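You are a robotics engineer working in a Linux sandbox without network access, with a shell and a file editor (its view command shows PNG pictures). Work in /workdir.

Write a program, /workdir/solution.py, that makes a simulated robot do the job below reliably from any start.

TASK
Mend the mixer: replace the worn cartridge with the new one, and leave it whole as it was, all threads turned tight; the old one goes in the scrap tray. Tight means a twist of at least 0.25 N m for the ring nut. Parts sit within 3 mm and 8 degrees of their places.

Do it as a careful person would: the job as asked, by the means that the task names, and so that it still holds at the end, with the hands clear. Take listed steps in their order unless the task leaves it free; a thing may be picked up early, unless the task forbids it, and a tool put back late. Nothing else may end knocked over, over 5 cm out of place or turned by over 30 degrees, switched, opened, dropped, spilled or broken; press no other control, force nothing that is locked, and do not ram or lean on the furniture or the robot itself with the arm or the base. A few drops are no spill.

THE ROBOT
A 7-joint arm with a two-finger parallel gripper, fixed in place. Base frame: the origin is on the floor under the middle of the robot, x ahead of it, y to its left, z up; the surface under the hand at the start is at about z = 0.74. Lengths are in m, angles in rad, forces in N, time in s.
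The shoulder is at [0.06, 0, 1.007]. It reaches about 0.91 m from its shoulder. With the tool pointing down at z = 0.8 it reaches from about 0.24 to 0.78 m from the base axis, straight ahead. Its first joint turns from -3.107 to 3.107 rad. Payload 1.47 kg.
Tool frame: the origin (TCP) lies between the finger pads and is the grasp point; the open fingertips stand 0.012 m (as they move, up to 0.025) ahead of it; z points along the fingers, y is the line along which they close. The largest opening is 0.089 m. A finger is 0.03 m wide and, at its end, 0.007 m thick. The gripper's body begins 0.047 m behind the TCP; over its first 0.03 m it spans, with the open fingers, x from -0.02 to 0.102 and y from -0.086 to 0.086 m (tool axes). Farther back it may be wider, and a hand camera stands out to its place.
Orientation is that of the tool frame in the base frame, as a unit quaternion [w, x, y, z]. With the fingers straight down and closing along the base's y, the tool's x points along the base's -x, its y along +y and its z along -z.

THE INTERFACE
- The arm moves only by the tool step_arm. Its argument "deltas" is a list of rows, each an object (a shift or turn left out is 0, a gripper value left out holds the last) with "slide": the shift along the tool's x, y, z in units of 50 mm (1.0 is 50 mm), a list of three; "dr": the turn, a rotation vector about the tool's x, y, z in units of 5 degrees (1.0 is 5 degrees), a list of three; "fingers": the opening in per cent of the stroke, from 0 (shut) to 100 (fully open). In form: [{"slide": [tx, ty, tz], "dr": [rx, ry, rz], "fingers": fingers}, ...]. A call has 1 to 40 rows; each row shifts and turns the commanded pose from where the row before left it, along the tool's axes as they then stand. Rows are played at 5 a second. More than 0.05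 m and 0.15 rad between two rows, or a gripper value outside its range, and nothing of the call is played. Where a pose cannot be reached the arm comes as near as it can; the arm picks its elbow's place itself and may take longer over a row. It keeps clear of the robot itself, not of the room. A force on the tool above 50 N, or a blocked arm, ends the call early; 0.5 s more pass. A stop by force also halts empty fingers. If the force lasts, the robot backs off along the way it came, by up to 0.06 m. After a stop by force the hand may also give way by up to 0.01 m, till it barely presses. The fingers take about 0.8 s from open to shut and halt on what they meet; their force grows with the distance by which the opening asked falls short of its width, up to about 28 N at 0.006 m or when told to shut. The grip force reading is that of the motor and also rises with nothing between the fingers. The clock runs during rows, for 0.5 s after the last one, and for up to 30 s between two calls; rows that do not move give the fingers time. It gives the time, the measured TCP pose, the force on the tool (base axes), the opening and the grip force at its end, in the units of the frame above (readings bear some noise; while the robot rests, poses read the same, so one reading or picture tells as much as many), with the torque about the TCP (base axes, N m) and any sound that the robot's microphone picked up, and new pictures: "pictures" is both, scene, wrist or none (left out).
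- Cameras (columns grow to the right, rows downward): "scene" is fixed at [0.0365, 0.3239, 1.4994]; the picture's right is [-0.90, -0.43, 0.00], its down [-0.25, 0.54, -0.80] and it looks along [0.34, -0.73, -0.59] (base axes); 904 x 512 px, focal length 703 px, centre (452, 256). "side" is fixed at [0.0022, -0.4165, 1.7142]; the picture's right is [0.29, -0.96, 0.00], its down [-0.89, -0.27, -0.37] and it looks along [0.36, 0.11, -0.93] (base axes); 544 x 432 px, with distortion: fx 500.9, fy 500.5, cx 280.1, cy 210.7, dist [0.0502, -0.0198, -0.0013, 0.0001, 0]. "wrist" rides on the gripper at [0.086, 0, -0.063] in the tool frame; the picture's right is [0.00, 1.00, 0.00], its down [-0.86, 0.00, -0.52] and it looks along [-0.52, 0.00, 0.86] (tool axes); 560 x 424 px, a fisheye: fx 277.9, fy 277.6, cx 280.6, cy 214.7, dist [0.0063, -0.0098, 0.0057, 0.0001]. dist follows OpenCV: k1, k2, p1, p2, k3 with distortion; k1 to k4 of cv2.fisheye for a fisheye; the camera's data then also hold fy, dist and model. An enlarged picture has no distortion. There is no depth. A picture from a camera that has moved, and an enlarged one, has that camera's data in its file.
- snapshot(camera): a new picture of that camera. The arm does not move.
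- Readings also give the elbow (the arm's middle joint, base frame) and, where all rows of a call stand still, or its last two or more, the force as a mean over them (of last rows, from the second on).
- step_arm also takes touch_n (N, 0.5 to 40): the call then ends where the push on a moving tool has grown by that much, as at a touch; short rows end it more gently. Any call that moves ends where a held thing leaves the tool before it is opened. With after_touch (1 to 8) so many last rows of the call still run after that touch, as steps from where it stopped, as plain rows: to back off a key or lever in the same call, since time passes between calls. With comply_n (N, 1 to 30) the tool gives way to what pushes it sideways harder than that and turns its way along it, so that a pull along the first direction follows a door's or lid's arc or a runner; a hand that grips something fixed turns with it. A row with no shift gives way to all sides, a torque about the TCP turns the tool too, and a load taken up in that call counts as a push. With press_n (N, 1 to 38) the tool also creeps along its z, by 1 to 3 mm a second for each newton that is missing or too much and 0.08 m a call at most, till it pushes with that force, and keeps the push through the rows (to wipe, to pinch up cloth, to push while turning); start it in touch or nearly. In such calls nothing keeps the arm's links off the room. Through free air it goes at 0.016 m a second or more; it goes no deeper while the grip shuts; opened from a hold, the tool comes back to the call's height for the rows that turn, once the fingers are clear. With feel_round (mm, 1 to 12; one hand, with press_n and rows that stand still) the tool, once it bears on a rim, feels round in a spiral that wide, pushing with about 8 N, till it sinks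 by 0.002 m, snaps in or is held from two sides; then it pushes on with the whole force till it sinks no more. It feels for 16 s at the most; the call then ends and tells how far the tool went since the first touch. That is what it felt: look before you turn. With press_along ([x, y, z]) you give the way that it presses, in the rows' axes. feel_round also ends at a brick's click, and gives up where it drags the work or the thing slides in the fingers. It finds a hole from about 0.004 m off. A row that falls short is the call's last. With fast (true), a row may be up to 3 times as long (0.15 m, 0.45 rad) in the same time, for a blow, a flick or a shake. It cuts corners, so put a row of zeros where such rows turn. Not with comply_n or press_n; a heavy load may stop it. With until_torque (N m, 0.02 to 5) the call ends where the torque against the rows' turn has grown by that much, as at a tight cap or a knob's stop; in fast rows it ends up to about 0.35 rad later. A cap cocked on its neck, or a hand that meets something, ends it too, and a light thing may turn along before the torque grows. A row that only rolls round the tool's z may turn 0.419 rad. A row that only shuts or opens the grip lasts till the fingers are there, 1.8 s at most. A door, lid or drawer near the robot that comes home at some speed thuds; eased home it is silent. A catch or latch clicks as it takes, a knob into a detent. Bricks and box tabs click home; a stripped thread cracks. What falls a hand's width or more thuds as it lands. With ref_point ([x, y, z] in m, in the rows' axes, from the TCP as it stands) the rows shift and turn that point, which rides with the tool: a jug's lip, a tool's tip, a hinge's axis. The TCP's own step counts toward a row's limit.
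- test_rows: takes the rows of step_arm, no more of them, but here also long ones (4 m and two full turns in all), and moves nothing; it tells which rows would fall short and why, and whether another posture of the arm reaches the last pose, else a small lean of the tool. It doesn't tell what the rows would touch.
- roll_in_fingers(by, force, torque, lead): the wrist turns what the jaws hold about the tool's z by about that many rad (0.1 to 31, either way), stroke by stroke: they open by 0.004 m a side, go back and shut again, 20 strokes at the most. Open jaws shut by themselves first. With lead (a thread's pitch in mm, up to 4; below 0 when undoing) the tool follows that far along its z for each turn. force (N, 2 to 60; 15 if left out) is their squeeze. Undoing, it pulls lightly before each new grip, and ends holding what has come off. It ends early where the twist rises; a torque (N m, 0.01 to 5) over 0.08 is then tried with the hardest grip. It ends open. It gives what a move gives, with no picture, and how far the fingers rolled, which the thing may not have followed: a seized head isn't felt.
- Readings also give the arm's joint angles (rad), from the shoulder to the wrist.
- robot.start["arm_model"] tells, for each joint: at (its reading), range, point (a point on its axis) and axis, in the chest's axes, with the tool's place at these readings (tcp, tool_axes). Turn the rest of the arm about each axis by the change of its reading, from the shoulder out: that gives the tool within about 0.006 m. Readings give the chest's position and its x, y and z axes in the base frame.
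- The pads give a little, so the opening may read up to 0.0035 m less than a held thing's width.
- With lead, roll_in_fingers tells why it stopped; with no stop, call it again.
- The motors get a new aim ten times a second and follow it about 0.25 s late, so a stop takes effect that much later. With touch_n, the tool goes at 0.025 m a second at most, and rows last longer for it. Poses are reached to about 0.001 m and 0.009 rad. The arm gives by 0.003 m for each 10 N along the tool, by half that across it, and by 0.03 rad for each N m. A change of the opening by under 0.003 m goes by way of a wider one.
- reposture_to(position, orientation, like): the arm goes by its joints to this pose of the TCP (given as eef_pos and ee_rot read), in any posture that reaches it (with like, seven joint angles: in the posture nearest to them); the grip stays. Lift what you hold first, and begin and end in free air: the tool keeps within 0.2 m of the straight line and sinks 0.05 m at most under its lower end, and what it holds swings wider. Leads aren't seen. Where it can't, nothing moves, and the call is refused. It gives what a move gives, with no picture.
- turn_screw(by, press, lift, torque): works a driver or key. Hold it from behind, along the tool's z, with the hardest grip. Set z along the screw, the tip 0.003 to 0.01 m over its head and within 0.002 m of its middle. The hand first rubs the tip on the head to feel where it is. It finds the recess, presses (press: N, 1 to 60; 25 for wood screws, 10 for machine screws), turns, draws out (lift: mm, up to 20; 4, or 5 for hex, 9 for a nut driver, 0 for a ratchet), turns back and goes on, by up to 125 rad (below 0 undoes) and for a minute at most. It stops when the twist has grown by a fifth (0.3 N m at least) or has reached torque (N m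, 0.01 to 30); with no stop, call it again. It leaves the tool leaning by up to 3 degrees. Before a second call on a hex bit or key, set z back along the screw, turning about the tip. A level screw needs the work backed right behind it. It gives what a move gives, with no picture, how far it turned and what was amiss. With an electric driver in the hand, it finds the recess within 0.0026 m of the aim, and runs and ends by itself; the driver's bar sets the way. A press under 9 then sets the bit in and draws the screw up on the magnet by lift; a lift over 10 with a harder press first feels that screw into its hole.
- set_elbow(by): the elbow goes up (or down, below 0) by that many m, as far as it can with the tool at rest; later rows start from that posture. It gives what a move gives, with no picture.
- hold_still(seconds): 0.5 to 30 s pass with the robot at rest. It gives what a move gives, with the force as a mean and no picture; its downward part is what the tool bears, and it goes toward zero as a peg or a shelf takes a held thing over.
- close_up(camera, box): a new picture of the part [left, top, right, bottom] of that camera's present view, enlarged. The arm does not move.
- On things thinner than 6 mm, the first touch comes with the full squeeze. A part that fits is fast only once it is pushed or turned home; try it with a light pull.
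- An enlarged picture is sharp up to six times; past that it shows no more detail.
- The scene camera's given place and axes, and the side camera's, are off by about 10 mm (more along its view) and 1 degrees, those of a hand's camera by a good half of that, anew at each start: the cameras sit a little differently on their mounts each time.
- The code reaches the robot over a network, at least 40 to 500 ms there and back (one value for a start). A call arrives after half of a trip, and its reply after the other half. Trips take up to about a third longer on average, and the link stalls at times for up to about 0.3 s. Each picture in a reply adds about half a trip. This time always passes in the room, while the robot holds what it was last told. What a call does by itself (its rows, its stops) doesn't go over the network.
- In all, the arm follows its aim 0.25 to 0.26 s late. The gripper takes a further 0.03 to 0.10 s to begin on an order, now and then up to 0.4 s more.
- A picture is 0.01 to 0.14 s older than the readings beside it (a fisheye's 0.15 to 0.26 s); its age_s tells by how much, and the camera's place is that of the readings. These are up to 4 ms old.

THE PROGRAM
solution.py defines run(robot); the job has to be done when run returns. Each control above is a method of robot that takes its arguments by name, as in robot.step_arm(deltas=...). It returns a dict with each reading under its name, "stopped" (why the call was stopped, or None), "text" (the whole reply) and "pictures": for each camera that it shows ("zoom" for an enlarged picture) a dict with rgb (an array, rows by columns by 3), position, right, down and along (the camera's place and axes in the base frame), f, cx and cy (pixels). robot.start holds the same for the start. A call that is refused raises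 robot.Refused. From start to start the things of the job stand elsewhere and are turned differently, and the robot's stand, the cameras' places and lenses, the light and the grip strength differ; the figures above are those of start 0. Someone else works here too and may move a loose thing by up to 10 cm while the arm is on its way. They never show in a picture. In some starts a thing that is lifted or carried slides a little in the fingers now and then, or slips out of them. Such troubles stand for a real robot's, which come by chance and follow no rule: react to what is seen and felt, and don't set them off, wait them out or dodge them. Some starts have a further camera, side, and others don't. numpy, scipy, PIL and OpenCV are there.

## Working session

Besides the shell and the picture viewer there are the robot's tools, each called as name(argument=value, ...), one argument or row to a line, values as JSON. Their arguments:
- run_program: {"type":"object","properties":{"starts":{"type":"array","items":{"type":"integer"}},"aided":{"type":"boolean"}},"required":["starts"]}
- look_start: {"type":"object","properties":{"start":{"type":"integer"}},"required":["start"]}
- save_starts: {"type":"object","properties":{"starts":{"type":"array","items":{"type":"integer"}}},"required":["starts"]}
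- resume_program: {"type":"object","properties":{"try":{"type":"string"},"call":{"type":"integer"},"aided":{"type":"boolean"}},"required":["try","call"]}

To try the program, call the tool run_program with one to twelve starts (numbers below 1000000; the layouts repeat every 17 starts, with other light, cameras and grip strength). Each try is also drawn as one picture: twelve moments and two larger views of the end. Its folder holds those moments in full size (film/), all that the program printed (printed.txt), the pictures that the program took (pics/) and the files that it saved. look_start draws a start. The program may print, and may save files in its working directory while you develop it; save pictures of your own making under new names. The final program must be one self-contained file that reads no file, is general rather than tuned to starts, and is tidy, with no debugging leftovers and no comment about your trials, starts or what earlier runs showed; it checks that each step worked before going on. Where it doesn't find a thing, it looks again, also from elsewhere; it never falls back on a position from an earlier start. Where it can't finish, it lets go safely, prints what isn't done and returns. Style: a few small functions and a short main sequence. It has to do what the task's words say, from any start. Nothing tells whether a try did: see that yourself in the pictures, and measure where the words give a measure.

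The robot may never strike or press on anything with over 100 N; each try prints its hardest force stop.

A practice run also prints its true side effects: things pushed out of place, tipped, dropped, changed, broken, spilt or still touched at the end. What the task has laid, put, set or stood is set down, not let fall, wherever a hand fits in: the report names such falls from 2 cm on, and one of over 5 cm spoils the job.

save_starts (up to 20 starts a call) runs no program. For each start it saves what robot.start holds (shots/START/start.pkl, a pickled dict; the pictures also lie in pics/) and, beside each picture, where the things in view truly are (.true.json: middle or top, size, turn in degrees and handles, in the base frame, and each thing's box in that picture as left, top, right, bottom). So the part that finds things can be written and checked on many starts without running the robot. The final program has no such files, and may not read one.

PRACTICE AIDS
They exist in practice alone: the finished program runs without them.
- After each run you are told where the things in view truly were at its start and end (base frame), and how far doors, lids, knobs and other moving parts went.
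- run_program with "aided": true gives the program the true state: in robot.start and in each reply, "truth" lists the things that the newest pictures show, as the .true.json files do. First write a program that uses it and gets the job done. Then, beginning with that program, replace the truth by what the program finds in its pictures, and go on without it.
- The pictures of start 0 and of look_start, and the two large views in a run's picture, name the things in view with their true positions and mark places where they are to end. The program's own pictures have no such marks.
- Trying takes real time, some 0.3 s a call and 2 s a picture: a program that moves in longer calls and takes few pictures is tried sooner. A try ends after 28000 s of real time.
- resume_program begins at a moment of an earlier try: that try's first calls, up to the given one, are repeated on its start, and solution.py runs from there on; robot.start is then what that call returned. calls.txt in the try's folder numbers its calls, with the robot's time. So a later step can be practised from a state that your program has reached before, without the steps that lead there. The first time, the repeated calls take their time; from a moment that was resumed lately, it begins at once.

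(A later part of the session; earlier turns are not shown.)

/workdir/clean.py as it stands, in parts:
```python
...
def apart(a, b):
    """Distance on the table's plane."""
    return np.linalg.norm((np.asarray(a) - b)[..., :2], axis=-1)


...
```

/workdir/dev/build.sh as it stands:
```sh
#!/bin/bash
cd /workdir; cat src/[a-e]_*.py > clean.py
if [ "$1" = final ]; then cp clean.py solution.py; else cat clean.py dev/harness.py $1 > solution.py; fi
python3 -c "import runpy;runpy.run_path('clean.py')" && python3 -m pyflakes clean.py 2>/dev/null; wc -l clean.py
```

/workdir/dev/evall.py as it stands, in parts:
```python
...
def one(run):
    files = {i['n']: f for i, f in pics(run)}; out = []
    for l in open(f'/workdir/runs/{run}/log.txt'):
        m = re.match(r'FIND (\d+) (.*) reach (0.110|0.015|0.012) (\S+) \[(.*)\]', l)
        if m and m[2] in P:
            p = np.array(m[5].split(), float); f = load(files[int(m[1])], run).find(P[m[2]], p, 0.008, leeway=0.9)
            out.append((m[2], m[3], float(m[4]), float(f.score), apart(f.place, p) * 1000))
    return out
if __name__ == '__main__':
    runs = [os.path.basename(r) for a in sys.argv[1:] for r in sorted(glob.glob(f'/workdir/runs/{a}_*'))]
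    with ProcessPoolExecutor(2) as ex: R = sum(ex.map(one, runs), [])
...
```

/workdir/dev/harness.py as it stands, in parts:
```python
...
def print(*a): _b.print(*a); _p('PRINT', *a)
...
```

```bash
cd /workdir && cat src/e_job.py; cat dev/evfall.py
```

```text
# ---------------------------------------------------------------- the job

Grip = namedtuple("Grip", "part offset yaw")  # the part's foot in tool axes; its yaw less the tool's
PITCH = 0.0015
STROKE = 4.4  # the hand's turn for one grip of the nut
THREAD_LENGTH = 0.0044
TIGHT = 0.25  # N m
SEAT_TOLERANCE = 0.0015


class Job:
    def __init__(self, arm, eye, bench):
        self.arm, self.eye, self.bench = arm, eye, bench
        self.mixer = bench.mixer

    def rise(self):
        self.arm.go(self.arm.level(self.mixer[2] + TRAVEL_HEIGHT))

    def travel(self, place, yaw, height=TRAVEL_HEIGHT):
        """Go over a place. Wide turns are made over the mixer, where the hand has room all round."""
        arm = self.arm
        if apart(place, SHOULDER) > REACH:
            raise Setback(f"{np.round(place, 3)} is out of reach")
        if arm.pos[2] < self.mixer[2] + TRAVEL_HEIGHT - 0.01:
            self.rise()
        arm.raise_elbow()
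        if abs(roll_at(self.mixer, yaw) - roll_at(self.mixer, arm.yaw)) > 0.25:
            if apart(arm.pos, self.mixer) > 0.01:
                arm.go(self.mixer + height * UP)
            arm.go(self.mixer + height * UP, yaw)
        arm.go(place + height * UP, yaw)

    def scan(self, pattern):
        """Look all over the mat, from over the mixer and then from beside it; yields what each view shows."""
        for shift, rolls in ((0, (2.3, 0.8, -0.8, -2.3)), (0.07, (-2.6, -1.55, -0.5, 0.5, 1.55, 2.6))):
            for roll in rolls:
                yaw = bearing(self.mixer) - roll
                place = self.mixer - shift * heading(yaw)
                self.travel(place if apart(place, SHOULDER) < EASY_REACH else self.mixer, yaw, SURVEY_HEIGHT)
                yield best_find(self.bench, [self.eye.look()], pattern, margin=0.03 + shift)

    def visit(self, pattern, known, choose_pose):
        """Go over a thing on the mat, following it if it has been moved and seeking it if it is lost.
        Gives it and the pose chosen for it, or None."""
        for known in chain([known], self.scan(pattern)):
            for _ in range(4 if known else 0):
                place, yaw = choose_pose(known)
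                self.travel(place, yaw)
                found = find_on_mat(self.bench, self.eye.look(known.place, 0.14), pattern, known.place, 0.11)
                if not found:
                    self.bench.failed_yaws.append(yaw)
                    break
                if apart(found.place, known.place) < 0.007 \
                        and abs(wrap(found.yaw - known.yaw, pattern.period or np.pi)) < 0.2:
                    return found, place, yaw
                known = found
        return None

    def close_on(self, part):
        if abs(self.arm.fingers(0) - part.width) > 0.0025:
            raise Setback(f"the {part.name} is not between the fingers as it should be")

    def grasp(self, part, foot, part_yaw, yaw):
        """Come down round a part from straight above, and grip it."""
        arm = self.arm
        target = foot + (part.hold + tip_length(part.width)) * UP
        arm.settle(target + 0.035 * UP, yaw)
        arm.sink(target, yaw)
        self.close_on(part)
        return Grip(part, arm.rot.T @ (foot - arm.pos) * [1, 0, 1], wrap(part_yaw - yaw_of(arm.rot)))

    def lift(self, grip):
        self.arm.grip = grip
        self.arm.go(self.arm.level(self.arm.pos[2] + 0.012), step=0.003)
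        self.rise()

    def take(self, part, found, yaw):
        """Grip and lift a thing on the mat. A yaw at which that fails is avoided the next time."""
        self.bench.failed_yaws.append(yaw)
        grip = self.grasp(part, found.place, found.yaw, yaw)
        self.bench.failed_yaws.clear()
        self.lift(grip)

    def find_standing(self, part):
        """Go over a part on the mat, standing it up first if it has toppled; gives the yaw for gripping it."""
        bench = self.bench
        for _ in range(3):
            sighting = self.visit(part.pattern, bench.lying.pop(part), lambda found: bench.grip_pose(part, found))
            if sighting:
                bench.lying[part], _, yaw = sighting
                return yaw
            self.turn_over(part)
        raise Setback(f"the {part.name} does not stand up")

    def pick_from_mat(self, part):
        arm, bench = self.arm, self.bench
        yaw = self.find_standing(part)
        known = bench.lying[part]
        arm.fingers(part.width + FINGER_PLAY)
        arm.sink(known.place + (part.hold + tip_length(part.width) + 0.055) * UP)
        view = self.eye.look(known.place + part.height * 0.6 * UP, 0.045)
        found = find_on_mat(bench, view, part.pattern, known.place, 0.015, leeway=0.35)
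        if not found:
            bench.failed_yaws.append(yaw)
            raise Setback(f"the {part.name} is no longer where it was")
        self.take(part, found, yaw + wrap(found.yaw - known.yaw, part.flats) if part.flats else yaw)

    def pick_from_mixer(self, part):
        arm, bench = self.arm, self.bench
        yaw = self.mixer_yaw(0)
        self.travel(self.mixer, bearing(self.mixer) - STROKE / 2 if part is NUT else yaw)
        excess = feel_top(arm, self.mixer, part)
        if excess < -SEAT_TOLERANCE:
            bench.lying[part] = None
            return self.pick_from_mat(part)
        arm.fingers(part.width + FINGER_PLAY)
        grip = self.grasp(part, self.mixer + (part.seat + excess) * UP, bench.yaw, arm.yaw)
        if part is NUT:
            self.unscrew()
        self.lift(grip)

    def mixer_yaw(self, offset):
        """A tool yaw along the spout, forward or back, plus an offset, that the wrist allows."""
        yaw = self.bench.yaw + offset
        return yaw if abs(roll_at(self.mixer, yaw)) < ROLL_LIMIT else yaw + np.pi

    def pick(self, part):
        """Take up a part from where it was last known to be."""
        if part in self.bench.lying:
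            self.pick_from_mat(part)
        else:
            self.pick_from_mixer(part)

    def over(self, foot, yaw):
        """The TCP's place that brings the held part's foot to a point."""
        return foot - down(yaw) @ self.arm.grip.offset

    def let_go(self):
        self.arm.fingers(self.arm.grip.part.width + FINGER_PLAY)
        self.arm.go(self.arm.level(self.arm.pos[2] + 0.045), step=0.015)

    def set_down(self, place):
        """Lower the held part until it stands, and let go."""
        arm = self.arm
        target = self.over(place, arm.yaw)
        arm.go(target + (SLIDE_ROOM + 0.004) * UP)
        if not arm.lower(target[2] - 0.008, 4) or arm.pos[2] > target[2] + SLIDE_ROOM:
            raise Setback(f"the {arm.grip.part.name} did not come to stand")
        self.let_go()

    def park(self):
        """Stand the held part on a free spot of the mat."""
        grip = self.arm.grip
        for _ in range(TRIES):
            place, yaw = self.bench.parking_pose(grip)
            self.travel(place, yaw)
            if self.bench.still_free(self.eye.look(), grip, place, yaw):
                self.bench.lying[grip.part] = Found(1, place, yaw + grip.yaw if grip.part.flats else 0)
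                return self.set_down(place)
        raise Setback(f"no spot was free for the {grip.part.name}")

    def turn_over(self, part):
        """Seek a part that has toppled, carry it to a free spot and stand it up there."""
        arm, bench = self.arm, self.bench
        sighting = part.fallen and self.visit(part.fallen, None, bench.carrying_pose)
        if not sighting:
            raise Setback(f"the {part.name} was not found")
        found, _, yaw = sighting
        view = self.eye.look(found.place + 0.02 * UP, 0.06)
        bench.lying[part] = find_on_mat(bench, view, part.pattern, found.place, 0.03)
        if bench.lying[part]:
            return
        toppled = TOPPLED[found.posture]
        arm.fingers(toppled.width + FINGER_PLAY)
        arm.sink(found.place + 0.08 * UP)
        self.take(toppled, found, yaw)
        place, yaw = bench.turning_pose(found.posture)
        self.travel(place, yaw - arm.grip.yaw if toppled.flats else yaw)
        self.set_down(place)
        self.travel(place, yaw)
        for x, height in toppled.turns:
            self.quarter_turn(toppled._replace(width=toppled.girth), place + x * heading(yaw), height)
        bench.lying[part] = Found(1, place, yaw)

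    def quarter_turn(self, toppled, foot, height):
        """Grip a thing at a height over a point with the hand leaning one way; set it down leaning the other."""
        arm = self.arm
        arm.fingers(toppled.width + FINGER_PLAY)
        arm.lean = -0.52
        grip = foot + height * UP - tip_length(toppled.width) * down(arm.yaw, arm.lean)[:, 2]
        arm.settle(grip + 0.04 * UP)
        arm.sink(grip)
        self.close_on(toppled)
        arm.go(grip + 0.015 * UP, step=0.004)
        arm.lean = 0.93
        arm.go(grip + 0.015 * UP, step=0.004)
        arm.move(arm.level(foot[2] + 0.02), step=0.001, touch_n=3)
        arm.fingers(toppled.width + FINGER_PLAY)
        arm.go(arm.pos - 0.028 * heading(arm.yaw) + 0.002 * UP, step=0.004)
        arm.lean = 0
        self.rise()

    def remove(self, part):
        """Take a part off the mixer and park it."""
        if not self.arm.grip:
            self.pick(part)
        self.park()

    def make_room(self, part):
        """See how things lie round a part by now, and park those elsewhere that are in the way."""
        bench, near = self.bench, self.bench.lying[part].place
        self.travel(*bench.grip_pose(part, bench.lying[part]))
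        view = self.eye.look(near, 0.14)
        for other in bench.lying.keys() - {WORN}:
            bench.lying[other] = find_on_mat(bench, view, other.pattern, near, 0.11) or bench.lying[other]
        for other in bench.in_the_way(part):
            self.remove(other)

    def scrap(self):
        """Take the worn cartridge out and stand it in the tray."""
        bench = self.bench
        if not self.arm.grip:
            self.pick(WORN)
        sighting = self.visit(TRAY_RIM, bench.tray, bench.tray_pose)
        if not sighting:
            raise Setback("the scrap tray was not found")
        bench.tray, place, _ = sighting
        bench.lying[WORN] = Found(1, place, 0)
        bench.failed_yaws.clear()
        self.set_down(place + 0.004 * UP)
        self.rise()
        if not self.eye.look(place + 0.03 * UP, 0.07).find(WORN_BODY, place + 0.004 * UP, 0.012, leeway=0.25):
            raise Setback("the worn cartridge does not show in the tray")

    def insert(self):
        """Bring the held part onto its place on the mixer, feeling for the way in, and let go."""
        arm, grip = self.arm, self.arm.grip
        part, yaw = grip.part, self.mixer_yaw(-grip.yaw if grip.part.flats else 0)
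        self.travel(self.mixer, yaw)
        self.bench.lying.pop(part, None)
        home = self.over(self.mixer + (part.seat + THREAD_LENGTH * (part is NUT)) * UP, yaw)
        above = self.over(self.mixer + (part.rim + SLIDE_ROOM) * UP, yaw)
        slack = SLIDE_ROOM if part is NEW else 0.002  # a cartridge that deep is in the bore
        arm.snapped = False
        for _ in range(3):
            arm.settle(above, yaw)
            arm.lower(home[2] - 0.005, 6)
            for _ in range(2):
                if not arm.snapped and arm.pos[2] > home[2] + slack:
                    arm.play([{}] * 4, press_n=10, feel_round=5)
            if arm.snapped or arm.pos[2] < home[2] + max(slack, 0.011):
                return self.let_go()
            arm.go(arm.level(above[2]), step=0.01)
        raise Setback(f"the {part.name} does not go onto the mixer")

    def install(self, part):
        """Fit a part, push it home with the fingertips, and make sure that it is seated."""
        arm = self.arm
        if arm.grip or (part not in self.bench.lying and self.stands_on_mixer(part)):
            self.remove(part)
        if self.bench.lying[part]:
            self.make_room(part)
        self.pick_from_mat(part)
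        self.insert()
        if part is NUT:
            self.screw_on()
        for force, seconds in ((10, 0), (10, 30), (25, 60)):
            if abs(feel_top(arm, self.mixer, part, force, seconds)) > SEAT_TOLERANCE:
                raise Setback(f"the {part.name} is not seated")
            if arm.snapped or part not in (DOME, HANDLE):
                return
        if part is DOME:
            raise Setback("the dome has not snapped on")

    def stands_on_mixer(self, part):
        self.travel(self.mixer, self.mixer_yaw(0))
        if feel_top(self.arm, self.mixer, part) < -SEAT_TOLERANCE:
            self.bench.lying[part] = None
        return part not in self.bench.lying

    def regrip_nut(self, z, roll):
        """Open, wind the hand back to a roll of the last joint, and grip the nut again."""
        arm = self.arm
        arm.fingers(NUT.width + FINGER_PLAY)
        arm.spin(roll - roll_at(self.mixer, arm.yaw), step=0.4)
        arm.settle(np.array([*self.mixer[:2], z]))
        self.close_on(NUT)

    def unscrew(self):
        """Turn the gripped nut back, stroke by stroke, until it follows a light pull."""
        arm, z = self.arm, self.arm.pos[2]
        rise, grips = PITCH * STROKE / (2 * np.pi), []
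        for stroke in range(1, 13):
            before = arm.pos, arm.rot
            arm.spin(-STROKE, rise)
            after = arm.pos, arm.rot
            arm.move(arm.level(arm.pos[2] + 0.007), step=0.001, touch_n=5)
            if arm.pos[2] > after[0][2] + 0.004:
                return self.refine_axis(grips)
            grips += [before, after]
            self.regrip_nut(z + min(stroke * rise, THREAD_LENGTH), STROKE / 2)
        raise Setback("the ring nut does not come off")

    def refine_axis(self, grips):
        """Correct the mixer's place: the threaded nut drew each grip to its middle, along the tool's y."""
        if len(grips) >= 4:
            offsets = [rot[:2, 1] @ (pos - self.mixer)[:2] for pos, rot in grips]
            self.mixer[:2] += np.linalg.lstsq([rot[:2, 1] for _, rot in grips], offsets, rcond=None)[0]

    def centre_cartridge(self):
        """Rock the stem between loose fingers, ever less, which leaves the cartridge in the middle
        of its bore. The handle does not hold on a stem that stands off the middle."""
        arm = self.arm
        stem = self.mixer + (NEW.seat + NEW.hold + 0.002 + tip_length(NEW.width)) * UP
        arm.fingers(NUT.width + FINGER_PLAY)
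        arm.go(stem, step=0.01)
        for offset in (0, np.pi / 2):
            arm.settle(stem, self.mixer_yaw(offset))
            arm.fingers(NEW.width + 0.003)
            middle = arm.rock(stem, [0.004] * 8)
            arm.rock(middle, np.linspace(0.0035, 0.0021, 14))
            arm.fingers(NEW.width + FINGER_PLAY)

    def screw_on(self):
        """Run the nut down its thread and tighten it."""
        arm = self.arm
        seated = self.mixer[2] + NUT.seat + NUT.hold + tip_length(NUT.width)
        z = seated + THREAD_LENGTH
        for stroke in range(12):
            if stroke == 2:
                self.centre_cartridge()
            self.regrip_nut(z, -STROKE / 2)
            ran_freely = arm.spin(STROKE, step=0.2, press_n=4, until_torque=TIGHT)
            z = max(arm.pos[2], seated)
            if not ran_freely and self.tighten(seated):
                arm.fingers(NUT.width + FINGER_PLAY)
                return arm.go(arm.level(seated + 0.045), step=0.015)
        raise Setback("the ring nut does not get tight")

    def tighten(self, z):
        """Turn on in small steps until the fingers slip; tells whether the twist was high enough."""
        self.regrip_nut(z, -0.7)
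        twists = []
        for _ in range(28):
            self.arm.spin(0.05)
            twists.append(self.arm.now["torque"][2])
        return np.convolve(twists, np.ones(4) / 4, "valid").max() > 1.25 * TIGHT

    def recover(self):
        """After a setback: free the fingers unless they hold a part upright, and get clear."""
        arm = self.arm
        if arm.grip and isinstance(arm.grip.part, Toppled):
            arm.lower(self.mixer[2] + 0.02, 4)
            arm.grip = None
        if not arm.grip:
            arm.fingers(arm.now["opening"] + FINGER_PLAY)
        arm.lean = 0
        arm.move(arm.level(max(arm.pos[2], self.mixer[2] + TRAVEL_HEIGHT)), step=0.012)

    def attempt(self, step, *args):
        """Do a step, beginning it anew after setbacks; tells whether it is done."""
        for count in range(TRIES):
            try:
                if count:
                    self.recover()
                step(*args)
                return True
            except (Setback, self.arm.robot.Refused) as setback:
                print("Setback:", setback)
        return False

    def work(self, steps):
        """Do steps in their order; gives the names of those that are left undone."""
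        while steps and self.attempt(*steps[0][1:]):
            steps = steps[1:]
        self.attempt(self.stand_clear)
        return [step[0] for step in steps]

    def stand_clear(self):
        self.recover()
        if self.arm.grip:
            self.park()
        self.travel(self.mixer, self.arm.yaw, SURVEY_HEIGHT)


def run(robot):
    arm = Arm(robot)
    eye = Eye(arm)
    for _ in range(3):
        try:
            job = Job(arm, eye, survey(arm, eye))
            break
        except (Setback, robot.Refused) as setback:
            print("Setback:", setback)
            arm.move(arm.level(max(arm.pos[2], TABLE_GUESS + SURVEY_HEIGHT)))
    else:
        print("Not done: the mixer could not be measured, so nothing was touched.")
        return
    strip = [("take off the handle", job.remove, HANDLE),
             ("take off the dome", job.remove, DOME),
             ("unscrew the ring nut", job.remove, NUT)]
    swap = [("put the worn cartridge in the scrap tray", job.scrap),
            ("put in the new cartridge", job.install, NEW)]
    refit = [("screw the ring nut tight", job.install, NUT),
             ("put on the dome", job.install, DOME),
             ("put on the handle", job.install, HANDLE)]
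    undone = job.work(strip + swap + refit)
    for _ in range(2):
        if not undone and not arm.snapped:
            print("The handle does not hold, so the cartridge is centred anew.")
            undone = job.work(strip + refit)
    if not undone and not arm.snapped:
        undone = ["make the handle hold"]
    print("Not done: " + "; ".join(undone) if undone else "The mixer is mended.")
import sys, pickle, re
exec(open('/workdir/dev/lib.py').read())
from concurrent.futures import ProcessPoolExecutor
def bench_of(run):
    d = pickle.load(open(f'/workdir/runs/{run}/bench.pkl', 'rb')); b = Bench.__new__(Bench); b.__dict__.update(d); return b
def pics(run):
    L = [json.loads(l[4:]) for l in open(f'/workdir/runs/{run}/log.txt') if l.startswith('PIC')]
    fs = [f for f in sorted(glob.glob(f'/workdir/runs/{run}/pics/*.png')) if '/000_' not in f]
    assert len(fs) == len(L), (len(fs), len(L))
    return list(zip(L, fs))
PAT = {'ring nut': (NUT_TOP, NUT_FALLEN), 'worn cartridge': (WORN_BODY, WORN_FALLEN), 'new cartridge': (NEW_BODY, NEW_FALLEN)}
for ps in PAT.values():
    for p in ps: p.least_score = 0.15
def one(a):
    run, name, info, f = a
    b = bench_of(run); v = load(f, run); t = info['truth'][name]; c = np.array(t['centre']); out = ''
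    for p in PAT[name]:
        if 'zoom' in f: x = v.find(p, np.array([*c[:2], b.mixer[2]]), 0.11, lambda q: b.on_mat(q, 0.1))
        else:
            low, high = b.spots.min(0), b.spots.max(0)
            x = v.find(p, (low + high) / 2, (high - low).max() / 2 + 0.03, lambda q: b.on_mat(q, 0.03))
        out += '  none      ' if not x else '  %.2f e%5.1f' % (x.score, apart(x.place, c) * 1000)
    return f"{info['n']} {f[-13:-4]} {info['tag'][-25:]:25s} tilt {t['tilt']} seen {t['n'] == info['n']:d} {out}"
if __name__ == '__main__':
    run, name, lo, hi = sys.argv[1], sys.argv[2], int(sys.argv[3]), int(sys.argv[4])
    jobs = [(run, name, i, f) for i, f in pics(run) if lo <= i['n'] <= hi]
    with ProcessPoolExecutor(4) as ex: print(*ex.map(one, jobs), sep='\n')
```

```bash
cd /workdir && python3 - <<'E'
s=open('dev/evall.py').read()
s=s.replace("            out.append((m[2], m[3], float(m[4]), float(f.score), apart(f.place, p) * 1000))","            if not f: print('NONE', run, l.strip(), files[int(m[1])]); continue\n            out.append((m[2], m[3], float(m[4]), float(f.score), apart(f.place, p) * 1000))")
open('dev/evall.py','w').write(s)
E
time python3 dev/evall.py 059 060
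```

```text
NONE 060_start415 FIND 165 worn cartridge reach 0.012 0.51 [ 0.4854 -0.4957  0.7438] err 0.9 /workdir/runs/060_start415/pics/163_wrist.png
NONE 060_start415 FIND 168 new cartridge reach 0.110 0.57 [ 0.3007 -0.5292  0.7398] err 0.8 yaw -0.1 /workdir/runs/060_start415/pics/189_zoom.png
NONE 060_start415 FIND 173 new cartridge reach 0.110 0.57 [ 0.3013 -0.5292  0.7398] err 1.3 yaw -0.0 /workdir/runs/060_start415/pics/197_zoom.png
NONE 060_start415 FIND 202 mixer handle reach 0.110 0.84 [ 0.3275 -0.2443  0.7398] err 1.6 yaw -1.3 /workdir/runs/060_start415/pics/206_zoom.png
NONE 060_start415 FIND 202 ring nut reach 0.110 0.98 [ 0.4371 -0.2051  0.7398] err 0.2 /workdir/runs/060_start415/pics/206_zoom.png
NONE 060_start415 FIND 205 ring nut reach 0.110 0.99 [ 0.437  -0.2051  0.7398] err 0.1 /workdir/runs/060_start415/pics/211_zoom.png
NONE 060_start415 FIND 357 dome cover reach 0.110 0.93 [ 0.318  -0.375   0.7398] err 1.0 /workdir/runs/060_start415/pics/245_zoom.png
NONE 060_start415 FIND 387 mixer handle reach 0.110 0.90 [ 0.327  -0.2447  0.7398] err 1.1 yaw 0.2 /workdir/runs/060_start415/pics/405_zoom.png
NONE 060_start415 FIND 403 mixer handle reach 0.110 0.91 [ 0.3265 -0.2265  0.7398] err 1.3 yaw 0.0 /workdir/runs/060_start415/pics/433_zoom.png
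NONE 060_start415 FIND 406 mixer handle reach 0.110 0.91 [ 0.3266 -0.2265  0.7398] err 1.4 yaw 0.0 /workdir/runs/060_start415/pics/437_zoom.png
('dome cover', '0.015') 24 old min/med 0.48 0.7 new 0.57 0.74 worst drop 0.01 shift max 0.2
('dome cover', '0.110') 71 old min/med 0.62 0.85 new 0.06 0.87 worst drop 0.88 shift max 13.0
('mixer handle', '0.015') 27 old min/med 0.88 0.95 new 0.89 0.97 worst drop 0.06 shift max 0.2
('mixer handle', '0.110') 74 old min/med 0.76 0.9 new 0.87 0.93 worst drop 0.01 shift max 0.3
('new cartridge', '0.015') 27 old min/med 0.4 0.54 new 0.40 0.54 worst drop 0.01 shift max 0.5
('new cartridge', '0.110') 54 old min/med 0.32 0.56 new 0.33 0.57 worst drop 0.00 shift max 0.2
('ring nut', '0.015') 25 old min/med 0.65 0.93 new 0.63 0.94 worst drop 0.02 shift max 0.2
('ring nut', '0.110') 60 old min/med 0.7 0.935 new 0.79 0.95 worst drop 0.00 shift max 0.2
('scrap', '0.110') 25 old min/med 0.66 0.85 new 0.48 0.85 worst drop 0.28 shift max 0.9
('worn cartridge', '0.012') 23 old min/med 0.48 0.52 new 0.47 0.52 worst drop 0.01 shift max 0.1
real	0m58.291s
user	1m43.221s
sys	0m9.098s
```

```bash
cd /workdir && ls runs/060_start415/pics | wc -l; grep -c '^PIC' runs/060_start415/log.txt; sed -i "s#glob.glob(f'/workdir/runs/{a}_\*'))\]#glob.glob(f'/workdir/runs/{a}_*')) if not r.endswith('415')]#" dev/evall.py && time python3 dev/evall.py 059 060; grep '^PIC' runs/060_start415/log.txt | cut -c1-60 | sed -n 45,75p; ls runs/060_start415/pics/*.png | sed -n 45,80p
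```

```text
284
139
('dome cover', '0.015') 23 old min/med 0.48 0.7 new 0.57 0.73 worst drop 0.01 shift max 0.2
('dome cover', '0.110') 70 old min/med 0.62 0.85 new 0.70 0.87 worst drop 0.00 shift max 0.3
('mixer handle', '0.015') 25 old min/med 0.88 0.95 new 0.92 0.98 worst drop 0.01 shift max 0.2
('mixer handle', '0.110') 73 old min/med 0.76 0.9 new 0.87 0.93 worst drop 0.01 shift max 0.1
('new cartridge', '0.015') 26 old min/med 0.4 0.54 new 0.40 0.54 worst drop 0.01 shift max 0.2
('new cartridge', '0.110') 54 old min/med 0.32 0.56 new 0.33 0.57 worst drop 0.00 shift max 0.2
('ring nut', '0.015') 24 old min/med 0.65 0.925 new 0.63 0.94 worst drop 0.02 shift max 0.2
('ring nut', '0.110') 60 old min/med 0.7 0.935 new 0.79 0.95 worst drop 0.00 shift max 0.2
('scrap', '0.110') 24 old min/med 0.66 0.85 new 0.67 0.85 worst drop 0.01 shift max 0.4
('worn cartridge', '0.012') 23 old min/med 0.48 0.52 new 0.47 0.52 worst drop 0.01 shift max 0.1
PIC {"tag": "pick_from_mat>visit>scan", "n": 470, "truth": {
PIC {"tag": "pick_from_mat>turn_over>visit>scan", "n": 475, 
PIC {"tag": "pick_from_mat>turn_over>visit", "n": 479, "trut
PIC {"tag": "pick_from_mat>turn_over>visit>scan", "n": 482, 
PIC {"tag": "pick_from_mat>turn_over>visit", "n": 486, "trut
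PIC {"tag": "pick_from_mat>turn_over>visit>scan", "n": 492, 
PIC {"tag": "pick_from_mat>turn_over>visit", "n": 496, "trut
PIC {"tag": "pick_from_mat>turn_over>visit>scan", "n": 501, 
PIC {"tag": "pick_from_mat>visit>scan", "n": 519, "truth": {
PIC {"tag": "pick_from_mat>visit>scan", "n": 523, "truth": {
PIC {"tag": "pick_from_mat>visit>scan", "n": 527, "truth": {
PIC {"tag": "pick_from_mat>visit>scan", "n": 531, "truth": {
PIC {"tag": "pick_from_mat>visit>scan", "n": 535, "truth": {
PIC {"tag": "pick_from_mat>visit>scan", "n": 540, "truth": {
PIC {"tag": "pick_from_mat>visit>scan", "n": 545, "truth": {
PIC {"tag": "pick_from_mat>visit>scan", "n": 550, "truth": {
PIC {"tag": "pick_from_mat>visit>scan", "n": 555, "truth": {
PIC {"tag": "pick_from_mat>visit>scan", "n": 560, "truth": {
PIC {"tag": "pick_from_mat>turn_over>visit>scan", "n": 565, 
PIC {"tag": "pick_from_mat>turn_over>visit", "n": 569, "trut
PIC {"tag": "pick_from_mat>turn_over>visit>scan", "n": 572, 
PIC {"tag": "pick_from_mat>turn_over>visit", "n": 576, "trut
PIC {"tag": "pick_from_mat>turn_over>visit>scan", "n": 582, 
PIC {"tag": "pick_from_mat>turn_over>visit", "n": 586, "trut
PIC {"tag": "pick_from_mat>turn_over>visit>scan", "n": 591, 
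PIC {"tag": "pick_from_mat>turn_over>visit", "n": 594, "trut
PIC {"tag": "pick_from_mat>turn_over>visit>scan", "n": 600, 
PIC {"tag": "pick_from_mat>turn_over>visit", "n": 605, "trut
PIC {"tag": "pick_from_mat>turn_over>visit>scan", "n": 610, 
PIC {"tag": "pick_from_mat>turn_over>visit", "n": 615, "trut
PIC {"tag": "pick_from_mat>turn_over>visit>scan", "n": 620, 
runs/060_start415/pics/493_wrist.png
runs/060_start415/pics/498_wrist.png
runs/060_start415/pics/503_wrist.png
runs/060_start415/pics/508_wrist.png
runs/060_start415/pics/513_wrist.png
runs/060_start415/pics/518_wrist.png
runs/060_start415/pics/524_wrist.png
runs/060_start415/pics/528_zoom.png
runs/060_start415/pics/531_wrist.png
runs/060_start415/pics/536_zoom.png
runs/060_start415/pics/542_wrist.png
runs/060_start415/pics/546_zoom.png
runs/060_start415/pics/551_wrist.png
runs/060_start415/pics/570_wrist.png
runs/060_start415/pics/574_wrist.png
runs/060_start415/pics/578_wrist.png
runs/060_start415/pics/583_wrist.png
runs/060_start415/pics/587_wrist.png
runs/060_start415/pics/592_wrist.png
runs/060_start415/pics/597_wrist.png
runs/060_start415/pics/602_wrist.png
runs/060_start415/pics/607_wrist.png
runs/060_start415/pics/612_wrist.png
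runs/060_start415/pics/617_wrist.png
runs/060_start415/pics/622_zoom.png
runs/060_start415/pics/625_wrist.png
runs/060_start415/pics/629_zoom.png
runs/060_start415/pics/635_wrist.png
runs/060_start415/pics/640_zoom.png
runs/060_start415/pics/645_wrist.png
runs/060_start415/pics/648_zoom.png
runs/060_start415/pics/654_wrist.png
runs/060_start415/pics/660_zoom.png
runs/060_start415/pics/665_wrist.png
runs/060_start415/pics/670_zoom.png
runs/060_start415/pics/675_wrist.png
real	1m0.606s
user	1m47.052s
sys	0m8.888s
```

```bash
cd /workdir && dev/build.sh final && cmp clean.py solution.py && grep -nE "open\(|truth|pickle|harness|log\.txt" solution.py; awk 'length>116' solution.py | wc -l
```

```text
1132 clean.py
0
```

run_program(
  starts=[1007,1012,1013,1014,1015,1016,1017,1018,1019,1020,1021,1022],
)

```text
start 1007: the program ran to its end; ended at 889 s after 476 calls; force stops 1, the hardest at 50 N; side effects: none; picture: runs/062_start1007/film.png
truly, at the start (base frame, m): new cartridge middle [0.241, 0.375, 0.777], turned -15.0 degrees; dome cover middle [0.365, 0.485, 0.843], turned 0.0 degrees; mixer handle middle [0.401, 0.485, 0.878], turned 0.0 degrees; scrap top [0.554, 0.442, 0.744], turned -178.0 degrees; carrier handle middle [0.127, 0.315, 0.828], turned 0.0 degrees; pink hood middle [0.105, 0.405, 0.763], turned 0.0 degrees; yellow hood middle [0.105, 0.485, 0.763], turned 0.0 degrees; vent insert middle [0.057, 0.315, 0.749], turned 0.0 degrees; vent insert middle [-0.009, 0.315, 0.749], turned 0.0 degrees; green collar middle [-0.01, 0.41, 0.749], turned 0.0 degrees; green hood middle [0.105, 0.57, 0.763], turned 0.0 degrees; vent insert middle [-0.075, 0.315, 0.749], turned 0.0 degrees; pink collar middle [-0.095, 0.41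, 0.749], turned 0.0 degrees
truly, at the end (base frame, m): new cartridge middle [0.365, 0.485, 0.84], turned 0.0 degrees; dome cover middle [0.365, 0.485, 0.843], turned -46.0 degrees; mixer handle middle [0.401, 0.485, 0.878], turned 0.0 degrees; worn cartridge middle [0.543, 0.431, 0.781], turned 90.0 degrees; scrap top [0.554, 0.442, 0.744], turned -178.0 degrees; tap leaflet middle [0.376, 0.714, 0.873], turned -5.0 degrees; scrap tray middle [0.554, 0.442, 0.754], turned -178.0 degrees; carrier handle middle [0.127, 0.315, 0.828], turned 0.0 degrees; yellow hood middle [0.105, 0.485, 0.763], turned 0.0 degrees; pink hood middle [0.105, 0.405, 0.763], turned 0.0 degrees; green hood middle [0.105, 0.57, 0.763], turned 0.0 degrees; vent insert middle [0.057, 0.315, 0.749], turned 0.0 degrees
Setback: the dome slipped out of the fingers
Setback: the new cartridge slipped out of the fingers
The mixer is mended.

start 1012: the program ran to its end; ended at 815 s after 425 calls; force stops 0; side effects: none; picture: runs/062_start1012/film.png
truly, at the start (base frame, m): new cartridge middle [0.233, -0.541, 0.777], turned 154.0 degrees; dome cover middle [0.435, -0.415, 0.843], turned -90.0 degrees; mixer handle middle [0.435, -0.451, 0.878], turned -90.0 degrees; scrap top [0.3, -0.419, 0.744], turned 119.0 degrees; carrier handle middle [0.265, -0.177, 0.828], turned -90.0 degrees; scrap tray middle [0.3, -0.419, 0.754], turned 119.0 degrees; pink hood middle [0.355, -0.155, 0.763], turned -90.0 degrees; yellow hood middle [0.435, -0.155, 0.763], turned -90.0 degrees; vent insert middle [0.265, -0.107, 0.749], turned -90.0 degrees; green hood middle [0.52, -0.155, 0.763], turned -90.0 degrees
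truly, at the end (base frame, m): new cartridge middle [0.435, -0.415, 0.84], turned 90.0 degrees; dome cover middle [0.435, -0.415, 0.843], turned -90.0 degrees; mixer handle middle [0.435, -0.451, 0.878], turned -90.0 degrees; worn cartridge middle [0.302, -0.418, 0.781], turned -91.0 degrees; scrap top [0.3, -0.419, 0.744], turned 119.0 degrees; scrap tray middle [0.3, -0.419, 0.754], turned 119.0 degrees; carrier handle middle [0.265, -0.177, 0.828], turned -90.0 degrees; yellow hood middle [0.435, -0.155, 0.763], turned -90.0 degrees; pink hood middle [0.355, -0.155, 0.763], turned -90.0 degrees; green hood middle [0.52, -0.155, 0.763], turned -90.0 degrees; tap leaflet middle [0.761, -0.435, 0.873], turned -93.0 degrees; vent insert middle [0.265, -0.107, 0.749], turned -90.0 degrees
The mixer is mended.

start 1013: the program ran to its end; ended at 799 s after 423 calls; force stops 0; side effects: none; picture: runs/062_start1013/film.png
truly, at the start (base frame, m): new cartridge middle [0.427, 0.409, 0.777], turned 142.0 degrees; dome cover middle [0.415, 0.485, 0.843], turned 0.0 degrees; mixer handle middle [0.451, 0.485, 0.878], turned 0.0 degrees; scrap top [0.594, 0.471, 0.744], turned 122.0 degrees; carrier handle middle [0.177, 0.315, 0.828], turned 0.0 degrees; pink hood middle [0.155, 0.405, 0.763], turned 0.0 degrees; yellow hood middle [0.155, 0.485, 0.763], turned 0.0 degrees; vent insert middle [0.107, 0.315, 0.749], turned 0.0 degrees; green hood middle [0.155, 0.57, 0.763], turned 0.0 degrees; green collar middle [0.04, 0.41, 0.749], turned 0.0 degrees; vent insert middle [0.041, 0.315, 0.749], turned 0.0 degrees
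truly, at the end (base frame, m): new cartridge middle [0.415, 0.485, 0.84], turned 179.0 degrees; dome cover middle [0.415, 0.485, 0.843], turned -22.0 degrees; mixer handle middle [0.451, 0.485, 0.878], turned 0.0 degrees; worn cartridge middle [0.579, 0.452, 0.781], turned 120.0 degrees; scrap top [0.595, 0.471, 0.744], turned 122.0 degrees; scrap tray middle [0.595, 0.471, 0.754], turned 122.0 degrees; carrier handle middle [0.177, 0.315, 0.828], turned 0.0 degrees; yellow hood middle [0.155, 0.485, 0.763], turned 0.0 degrees; tap leaflet middle [0.429, 0.799, 0.873], turned -1.0 degrees; pink hood middle [0.155, 0.405, 0.763], turned 0.0 degrees; green hood middle [0.155, 0.57, 0.763], turned 0.0 degrees; vent insert middle [0.107, 0.315, 0.749], turned 0.0 degrees
The mixer is mended.

start 1014: the program ran to its end; ended at 750 s after 465 calls; force stops 0; side effects: none; picture: runs/062_start1014/film.png
truly, at the start (base frame, m): new cartridge middle [0.321, -0.361, 0.777], turned -68.0 degrees; dome cover middle [0.435, -0.465, 0.843], turned -90.0 degrees; mixer handle middle [0.435, -0.501, 0.878], turned -90.0 degrees; scrap top [0.295, -0.555, 0.744], turned -163.0 degrees; carrier handle middle [0.265, -0.227, 0.828], turned -90.0 degrees
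truly, at the end (base frame, m): new cartridge middle [0.435, -0.465, 0.84], turned -90.0 degrees; dome cover middle [0.435, -0.465, 0.843], turned -97.0 degrees; mixer handle middle [0.435, -0.501, 0.878], turned -90.0 degrees; worn cartridge middle [0.294, -0.557, 0.781], turned -68.0 degrees; scrap top [0.295, -0.555, 0.744], turned -163.0 degrees; scrap tray middle [0.295, -0.555, 0.754], turned -163.0 degrees; tap leaflet middle [0.713, -0.467, 0.873], turned -105.0 degrees; carrier handle middle [0.265, -0.227, 0.828], turned -90.0 degrees; yellow hood middle [0.435, -0.205, 0.763], turned -90.0 degrees; pink hood middle [0.355, -0.205, 0.763], turned -90.0 degrees; green hood middle [0.52, -0.205, 0.763], turned -90.0 degrees; vent insert middle [0.265, -0.157, 0.749], turned -90.0 degrees
The mixer is mended.

start 1015: the program ran to its end; ended at 599 s after 366 calls; force stops 0; side effects: none; picture: runs/062_start1015/film.png
truly, at the start (base frame, m): new cartridge middle [0.246, -0.373, 0.777], turned -174.0 degrees; dome cover middle [0.435, -0.315, 0.843], turned -90.0 degrees; mixer handle middle [0.435, -0.351, 0.878], turned -90.0 degrees; scrap top [0.409, -0.454, 0.744], turned 90.0 degrees; carrier handle middle [0.265, -0.077, 0.828], turned -90.0 degrees; yellow hood middle [0.435, -0.055, 0.763], turned -90.0 degrees; green hood middle [0.52, -0.055, 0.763], turned -90.0 degrees; pink hood middle [0.355, -0.055, 0.763], turned -90.0 degrees; tap leaflet middle [0.654, -0.336, 0.873], turned -94.0 degrees; vent insert middle [0.265, -0.007, 0.749], turned -90.0 degrees; green collar middle [0.36, 0.06, 0.749], turned -90.0 degrees; scrap tray middle [0.409, -0.454, 0.754], turned 90.0 degrees; vent insert middle [0.265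, 0.059, 0.749], turned -90.0 degrees
truly, at the end (base frame, m): new cartridge middle [0.246, -0.373, 0.777], turned -174.0 degrees; ring nut middle [0.435, -0.315, 0.837], turned -90.0 degrees; dome cover middle [0.426, -0.079, 0.755], turned -52.0 degrees; mixer handle middle [0.312, -0.248, 0.758], turned -113.0 degrees; worn cartridge middle [0.435, -0.315, 0.84], turned -90.0 degrees; scrap top [0.409, -0.454, 0.744], turned 90.0 degrees; tap leaflet middle [0.654, -0.336, 0.873], turned -94.0 degrees; scrap tray middle [0.409, -0.454, 0.754], turned 90.0 degrees; carrier handle middle [0.265, -0.077, 0.828], turned -90.0 degrees; pink hood middle [0.355, -0.055, 0.763], turned -90.0 degrees; green hood middle [0.52, -0.055, 0.763], turned -90.0 degrees; yellow hood middle [0.457, -0.038, 0.763], turned -89.0 degrees; vent insert middle [0.265, -0.007, 0.749], turned -90.0 degrees
Setback: the dome slipped out of the fingers
Setback: the dome was not found
Setback: the dome was not found
Setback: the dome was not found
Setback: the dome was not found
Setback: the dome was not found
Not done: take off the dome; unscrew the ring nut; put the worn cartridge in the scrap tray; put in the new cartridge; screw the ring nut tight; put on the dome; put on the handle

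start 1016: the program ran to its end; ended at 716 s after 425 calls; force stops 0; side effects: none; picture: runs/062_start1016/film.png
truly, at the start (base frame, m): new cartridge middle [0.458, 0.441, 0.777], turned -26.0 degrees; dome cover middle [0.265, 0.585, 0.843], turned 0.0 degrees; mixer handle middle [0.301, 0.585, 0.878], turned 0.0 degrees; scrap top [0.263, 0.45, 0.744], turned 149.0 degrees; scrap tray middle [0.263, 0.45, 0.754], turned 149.0 degrees
truly, at the end (base frame, m): new cartridge middle [0.265, 0.585, 0.84], turned 0.0 degrees; dome cover middle [0.265, 0.585, 0.843], turned 0.0 degrees; mixer handle middle [0.301, 0.584, 0.878], turned -1.0 degrees; worn cartridge middle [0.263, 0.453, 0.781], turned 0.0 degrees; scrap top [0.263, 0.45, 0.744], turned 149.0 degrees; scrap tray middle [0.263, 0.45, 0.754], turned 149.0 degrees; carrier handle middle [0.027, 0.415, 0.828], turned 0.0 degrees; tap leaflet middle [0.271, 0.887, 0.873], turned 2.0 degrees; yellow hood middle [0.005, 0.585, 0.763], turned 0.0 degrees; pink hood middle [0.005, 0.505, 0.763], turned 0.0 degrees; green hood middle [0.005, 0.67, 0.763], turned 0.0 degrees; vent insert middle [-0.043, 0.415, 0.749], turned 0.0 degrees
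The mixer is mended.

start 1017: the program ran to its end; ended at 731 s after 446 calls; force stops 0; side effects: none; picture: runs/062_start1017/film.png
truly, at the start (base frame, m): new cartridge middle [0.398, -0.529, 0.777], turned 131.0 degrees; dome cover middle [0.435, -0.415, 0.843], turned -90.0 degrees; mixer handle middle [0.435, -0.451, 0.878], turned -90.0 degrees; scrap top [0.299, -0.346, 0.744], turned 84.0 degrees; carrier handle middle [0.265, -0.177, 0.828], turned -90.0 degrees; pink hood middle [0.355, -0.155, 0.763], turned -90.0 degrees; yellow hood middle [0.435, -0.155, 0.763], turned -90.0 degrees; green hood middle [0.52, -0.155, 0.763], turned -90.0 degrees; vent insert middle [0.265, -0.107, 0.749], turned -90.0 degrees; scrap tray middle [0.299, -0.346, 0.754], turned 84.0 degrees; green collar middle [0.36, -0.04, 0.749], turned -90.0 degrees; vent insert middle [0.265, -0.041, 0.749], turned -90.0 degrees; pink collar middle [0.36, 0.045, 0.749], turned -90.0 degrees; vent insert middle [0.265, 0.025, 0.749], turned -90.0 degrees; bottle carrier middle [0.482, 0.045, 0.753], turned -90.0 degrees
truly, at the end (base frame, m): new cartridge middle [0.435, -0.415, 0.84], turned 90.0 degrees; dome cover middle [0.435, -0.415, 0.843], turned -90.0 degrees; mixer handle middle [0.435, -0.451, 0.878], turned -90.0 degrees; worn cartridge middle [0.299, -0.347, 0.781], turned -90.0 degrees; scrap top [0.299, -0.346, 0.744], turned 84.0 degrees; scrap tray middle [0.299, -0.346, 0.754], turned 84.0 degrees; carrier handle middle [0.265, -0.177, 0.828], turned -90.0 degrees; tap leaflet middle [0.741, -0.42, 0.873], turned -92.0 degrees; yellow hood middle [0.435, -0.155, 0.763], turned -90.0 degrees; pink hood middle [0.355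, -0.155, 0.763], turned -90.0 degrees; green hood middle [0.52, -0.155, 0.763], turned -90.0 degrees; vent insert middle [0.265, -0.107, 0.749], turned -90.0 degrees
The mixer is mended.

start 1018: the program ran to its end; ended at 795 s after 458 calls; force stops 1, the hardest at 50 N; side effects: none; picture: runs/062_start1018/film.png
truly, at the start (base frame, m): new cartridge middle [0.532, 0.41, 0.777], turned 115.0 degrees; dome cover middle [0.365, 0.485, 0.843], turned 0.0 degrees; mixer handle middle [0.401, 0.485, 0.878], turned 0.0 degrees; scrap top [0.326, 0.332, 0.744], turned 139.0 degrees; scrap tray middle [0.326, 0.332, 0.754], turned 139.0 degrees; carrier handle middle [0.127, 0.315, 0.828], turned 0.0 degrees; tap leaflet middle [0.373, 0.698, 0.873], turned 2.0 degrees; pink hood middle [0.105, 0.405, 0.763], turned 0.0 degrees; yellow hood middle [0.105, 0.485, 0.763], turned 0.0 degrees; green hood middle [0.105, 0.57, 0.763], turned 0.0 degrees
truly, at the end (base frame, m): new cartridge middle [0.365, 0.485, 0.84], turned 180.0 degrees; dome cover middle [0.365, 0.485, 0.843], turned 138.0 degrees; mixer handle middle [0.401, 0.485, 0.878], turned 0.0 degrees; worn cartridge middle [0.328, 0.335, 0.781], turned 68.0 degrees; scrap top [0.326, 0.333, 0.744], turned 139.0 degrees; tap leaflet middle [0.373, 0.698, 0.873], turned 2.0 degrees; scrap tray middle [0.326, 0.333, 0.754], turned 139.0 degrees; carrier handle middle [0.127, 0.315, 0.828], turned 0.0 degrees; yellow hood middle [0.105, 0.485, 0.763], turned 0.0 degrees; pink hood middle [0.105, 0.405, 0.763], turned 0.0 degrees; green hood middle [0.105, 0.57, 0.763], turned 0.0 degrees; vent insert middle [0.057, 0.315, 0.749], turned 0.0 degrees
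Setback: the dome is no longer where it was
Setback: the hand did not get to [0.568 0.295 0.96 ]
The mixer is mended.

start 1019: the program ran to its end; ended at 942 s after 577 calls; force stops 0; side effects: none; picture: runs/062_start1019/film.png
truly, at the start (base frame, m): new cartridge middle [0.32, -0.602, 0.777], turned -159.0 degrees; dome cover middle [0.435, -0.465, 0.843], turned -90.0 degrees; mixer handle middle [0.435, -0.501, 0.878], turned -90.0 degrees; scrap top [0.287, -0.435, 0.744], turned 58.0 degrees; carrier handle middle [0.265, -0.227, 0.828], turned -90.0 degrees; yellow hood middle [0.435, -0.205, 0.763], turned -90.0 degrees; pink hood middle [0.355, -0.205, 0.763], turned -90.0 degrees; green hood middle [0.52, -0.205, 0.763], turned -90.0 degrees; green collar middle [0.36, -0.09, 0.749], turned -90.0 degrees; vent insert middle [0.265, -0.157, 0.749], turned -90.0 degrees; pink collar middle [0.36, -0.005, 0.749], turned -90.0 degrees; bottle carrier middle [0.483, -0.005, 0.753], turned -90.0 degrees; vent insert middle [0.265, -0.091, 0.749], turned -90.0 degrees; vent insert middle [0.265, -0.025, 0.749], turned -90.0 degrees
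truly, at the end (base frame, m): new cartridge middle [0.32, -0.602, 0.777], turned -159.0 degrees; ring nut middle [0.435, -0.465, 0.837], turned -90.0 degrees; dome cover middle [0.432, -0.36, 0.755], turned -106.0 degrees; mixer handle middle [0.509, -0.351, 0.758], turned -80.0 degrees; worn cartridge middle [0.435, -0.465, 0.84], turned -90.0 degrees; scrap top [0.287, -0.435, 0.744], turned 58.0 degrees; scrap tray middle [0.287, -0.435, 0.754], turned 58.0 degrees; tap leaflet middle [0.713, -0.464, 0.873], turned -100.0 degrees; carrier handle middle [0.265, -0.227, 0.828], turned -90.0 degrees; yellow hood middle [0.435, -0.205, 0.763], turned -90.0 degrees; pink hood middle [0.355, -0.205, 0.763], turned -90.0 degrees; green hood middle [0.52, -0.205, 0.763], turned -90.0 degrees; vent insert middle [0.265, -0.157, 0.749], turned -90.0 degrees
Setback: the dome slipped out of the fingers
Setback: the dome was not found
Setback: the dome was not found
Setback: the dome was not found
Setback: the dome was not found
Setback: the dome was not found
Not done: take off the dome; unscrew the ring nut; put the worn cartridge in the scrap tray; put in the new cartridge; screw the ring nut tight; put on the dome; put on the handle

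start 1020: the program ran to its end; ended at 716 s after 424 calls; force stops 0; side effects: none; picture: runs/062_start1020/film.png
truly, at the start (base frame, m): new cartridge middle [0.248, -0.276, 0.777], turned 17.0 degrees; dome cover middle [0.435, -0.265, 0.843], turned -90.0 degrees; mixer handle middle [0.435, -0.301, 0.878], turned -90.0 degrees; scrap top [0.407, -0.417, 0.744], turned 114.0 degrees; scrap tray middle [0.407, -0.417, 0.754], turned 114.0 degrees
truly, at the end (base frame, m): new cartridge middle [0.435, -0.265, 0.84], turned -91.0 degrees; dome cover middle [0.435, -0.265, 0.843], turned -90.0 degrees; mixer handle middle [0.435, -0.301, 0.878], turned -90.0 degrees; worn cartridge middle [0.399, -0.426, 0.781], turned 23.0 degrees; scrap top [0.407, -0.417, 0.744], turned 114.0 degrees; tap leaflet middle [0.643, -0.272, 0.873], turned -88.0 degrees; scrap tray middle [0.407, -0.417, 0.754], turned 114.0 degrees; carrier handle middle [0.265, -0.027, 0.828], turned -90.0 degrees; yellow hood middle [0.435, -0.005, 0.763], turned -90.0 degrees; pink hood middle [0.355, -0.005, 0.763], turned -90.0 degrees; green hood middle [0.52, -0.005, 0.763], turned -90.0 degrees; vent insert middle [0.265, 0.043, 0.749], turned -90.0 degrees
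The mixer is mended.

start 1021: the program ran to its end; ended at 737 s after 428 calls; force stops 0; side effects: none; picture: runs/062_start1021/film.png
truly, at the start (base frame, m): new cartridge middle [0.659, 0.331, 0.777], turned 148.0 degrees; dome cover middle [0.465, 0.485, 0.843], turned 0.0 degrees; mixer handle middle [0.501, 0.485, 0.878], turned 0.0 degrees; scrap top [0.517, 0.345, 0.744], turned -92.0 degrees; carrier handle middle [0.227, 0.315, 0.828], turned 0.0 degrees; pink hood middle [0.205, 0.405, 0.763], turned 0.0 degrees
truly, at the end (base frame, m): new cartridge middle [0.465, 0.485, 0.84], turned 179.0 degrees; dome cover middle [0.465, 0.485, 0.843], turned 0.0 degrees; mixer handle middle [0.501, 0.485, 0.878], turned 0.0 degrees; worn cartridge middle [0.518, 0.341, 0.781], turned 45.0 degrees; scrap top [0.517, 0.345, 0.744], turned -92.0 degrees; scrap tray middle [0.517, 0.345, 0.754], turned -92.0 degrees; tap leaflet middle [0.477, 0.745, 0.873], turned 5.0 degrees; carrier handle middle [0.227, 0.315, 0.828], turned 0.0 degrees; yellow hood middle [0.205, 0.485, 0.763], turned 0.0 degrees; pink hood middle [0.205, 0.405, 0.763], turned 0.0 degrees; green hood middle [0.205, 0.57, 0.763], turned 0.0 degrees; vent insert middle [0.157, 0.315, 0.749], turned 0.0 degrees
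The mixer is mended.

start 1022: the program ran to its end; ended at 826 s after 468 calls; force stops 0; side effects: none; picture: runs/062_start1022/film.png
truly, at the start (base frame, m): new cartridge middle [0.302, -0.25, 0.777], turned 65.0 degrees; dome cover middle [0.435, -0.265, 0.843], turned -90.0 degrees; mixer handle middle [0.435, -0.301, 0.878], turned -90.0 degrees; scrap top [0.323, -0.363, 0.744], turned 12.0 degrees; scrap tray middle [0.323, -0.363, 0.754], turned 12.0 degrees; carrier handle middle [0.265, -0.027, 0.828], turned -90.0 degrees
truly, at the end (base frame, m): new cartridge middle [0.435, -0.265, 0.84], turned -90.0 degrees; dome cover middle [0.435, -0.265, 0.843], turned -90.0 degrees; mixer handle middle [0.434, -0.301, 0.878], turned -91.0 degrees; worn cartridge middle [0.325, -0.363, 0.781], turned -45.0 degrees; scrap top [0.323, -0.363, 0.744], turned 12.0 degrees; scrap tray middle [0.323, -0.363, 0.754], turned 12.0 degrees; tap leaflet middle [0.697, -0.307, 0.873], turned -90.0 degrees; carrier handle middle [0.265, -0.027, 0.828], turned -90.0 degrees; yellow hood middle [0.435, -0.005, 0.763], turned -90.0 degrees; pink hood middle [0.355, -0.005, 0.763], turned -90.0 degrees; green hood middle [0.52, -0.005, 0.763], turned -90.0 degrees; vent insert middle [0.265, 0.043, 0.749], turned -90.0 degrees
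Setback: the worn cartridge slipped out of the fingers
The mixer is mended.
```

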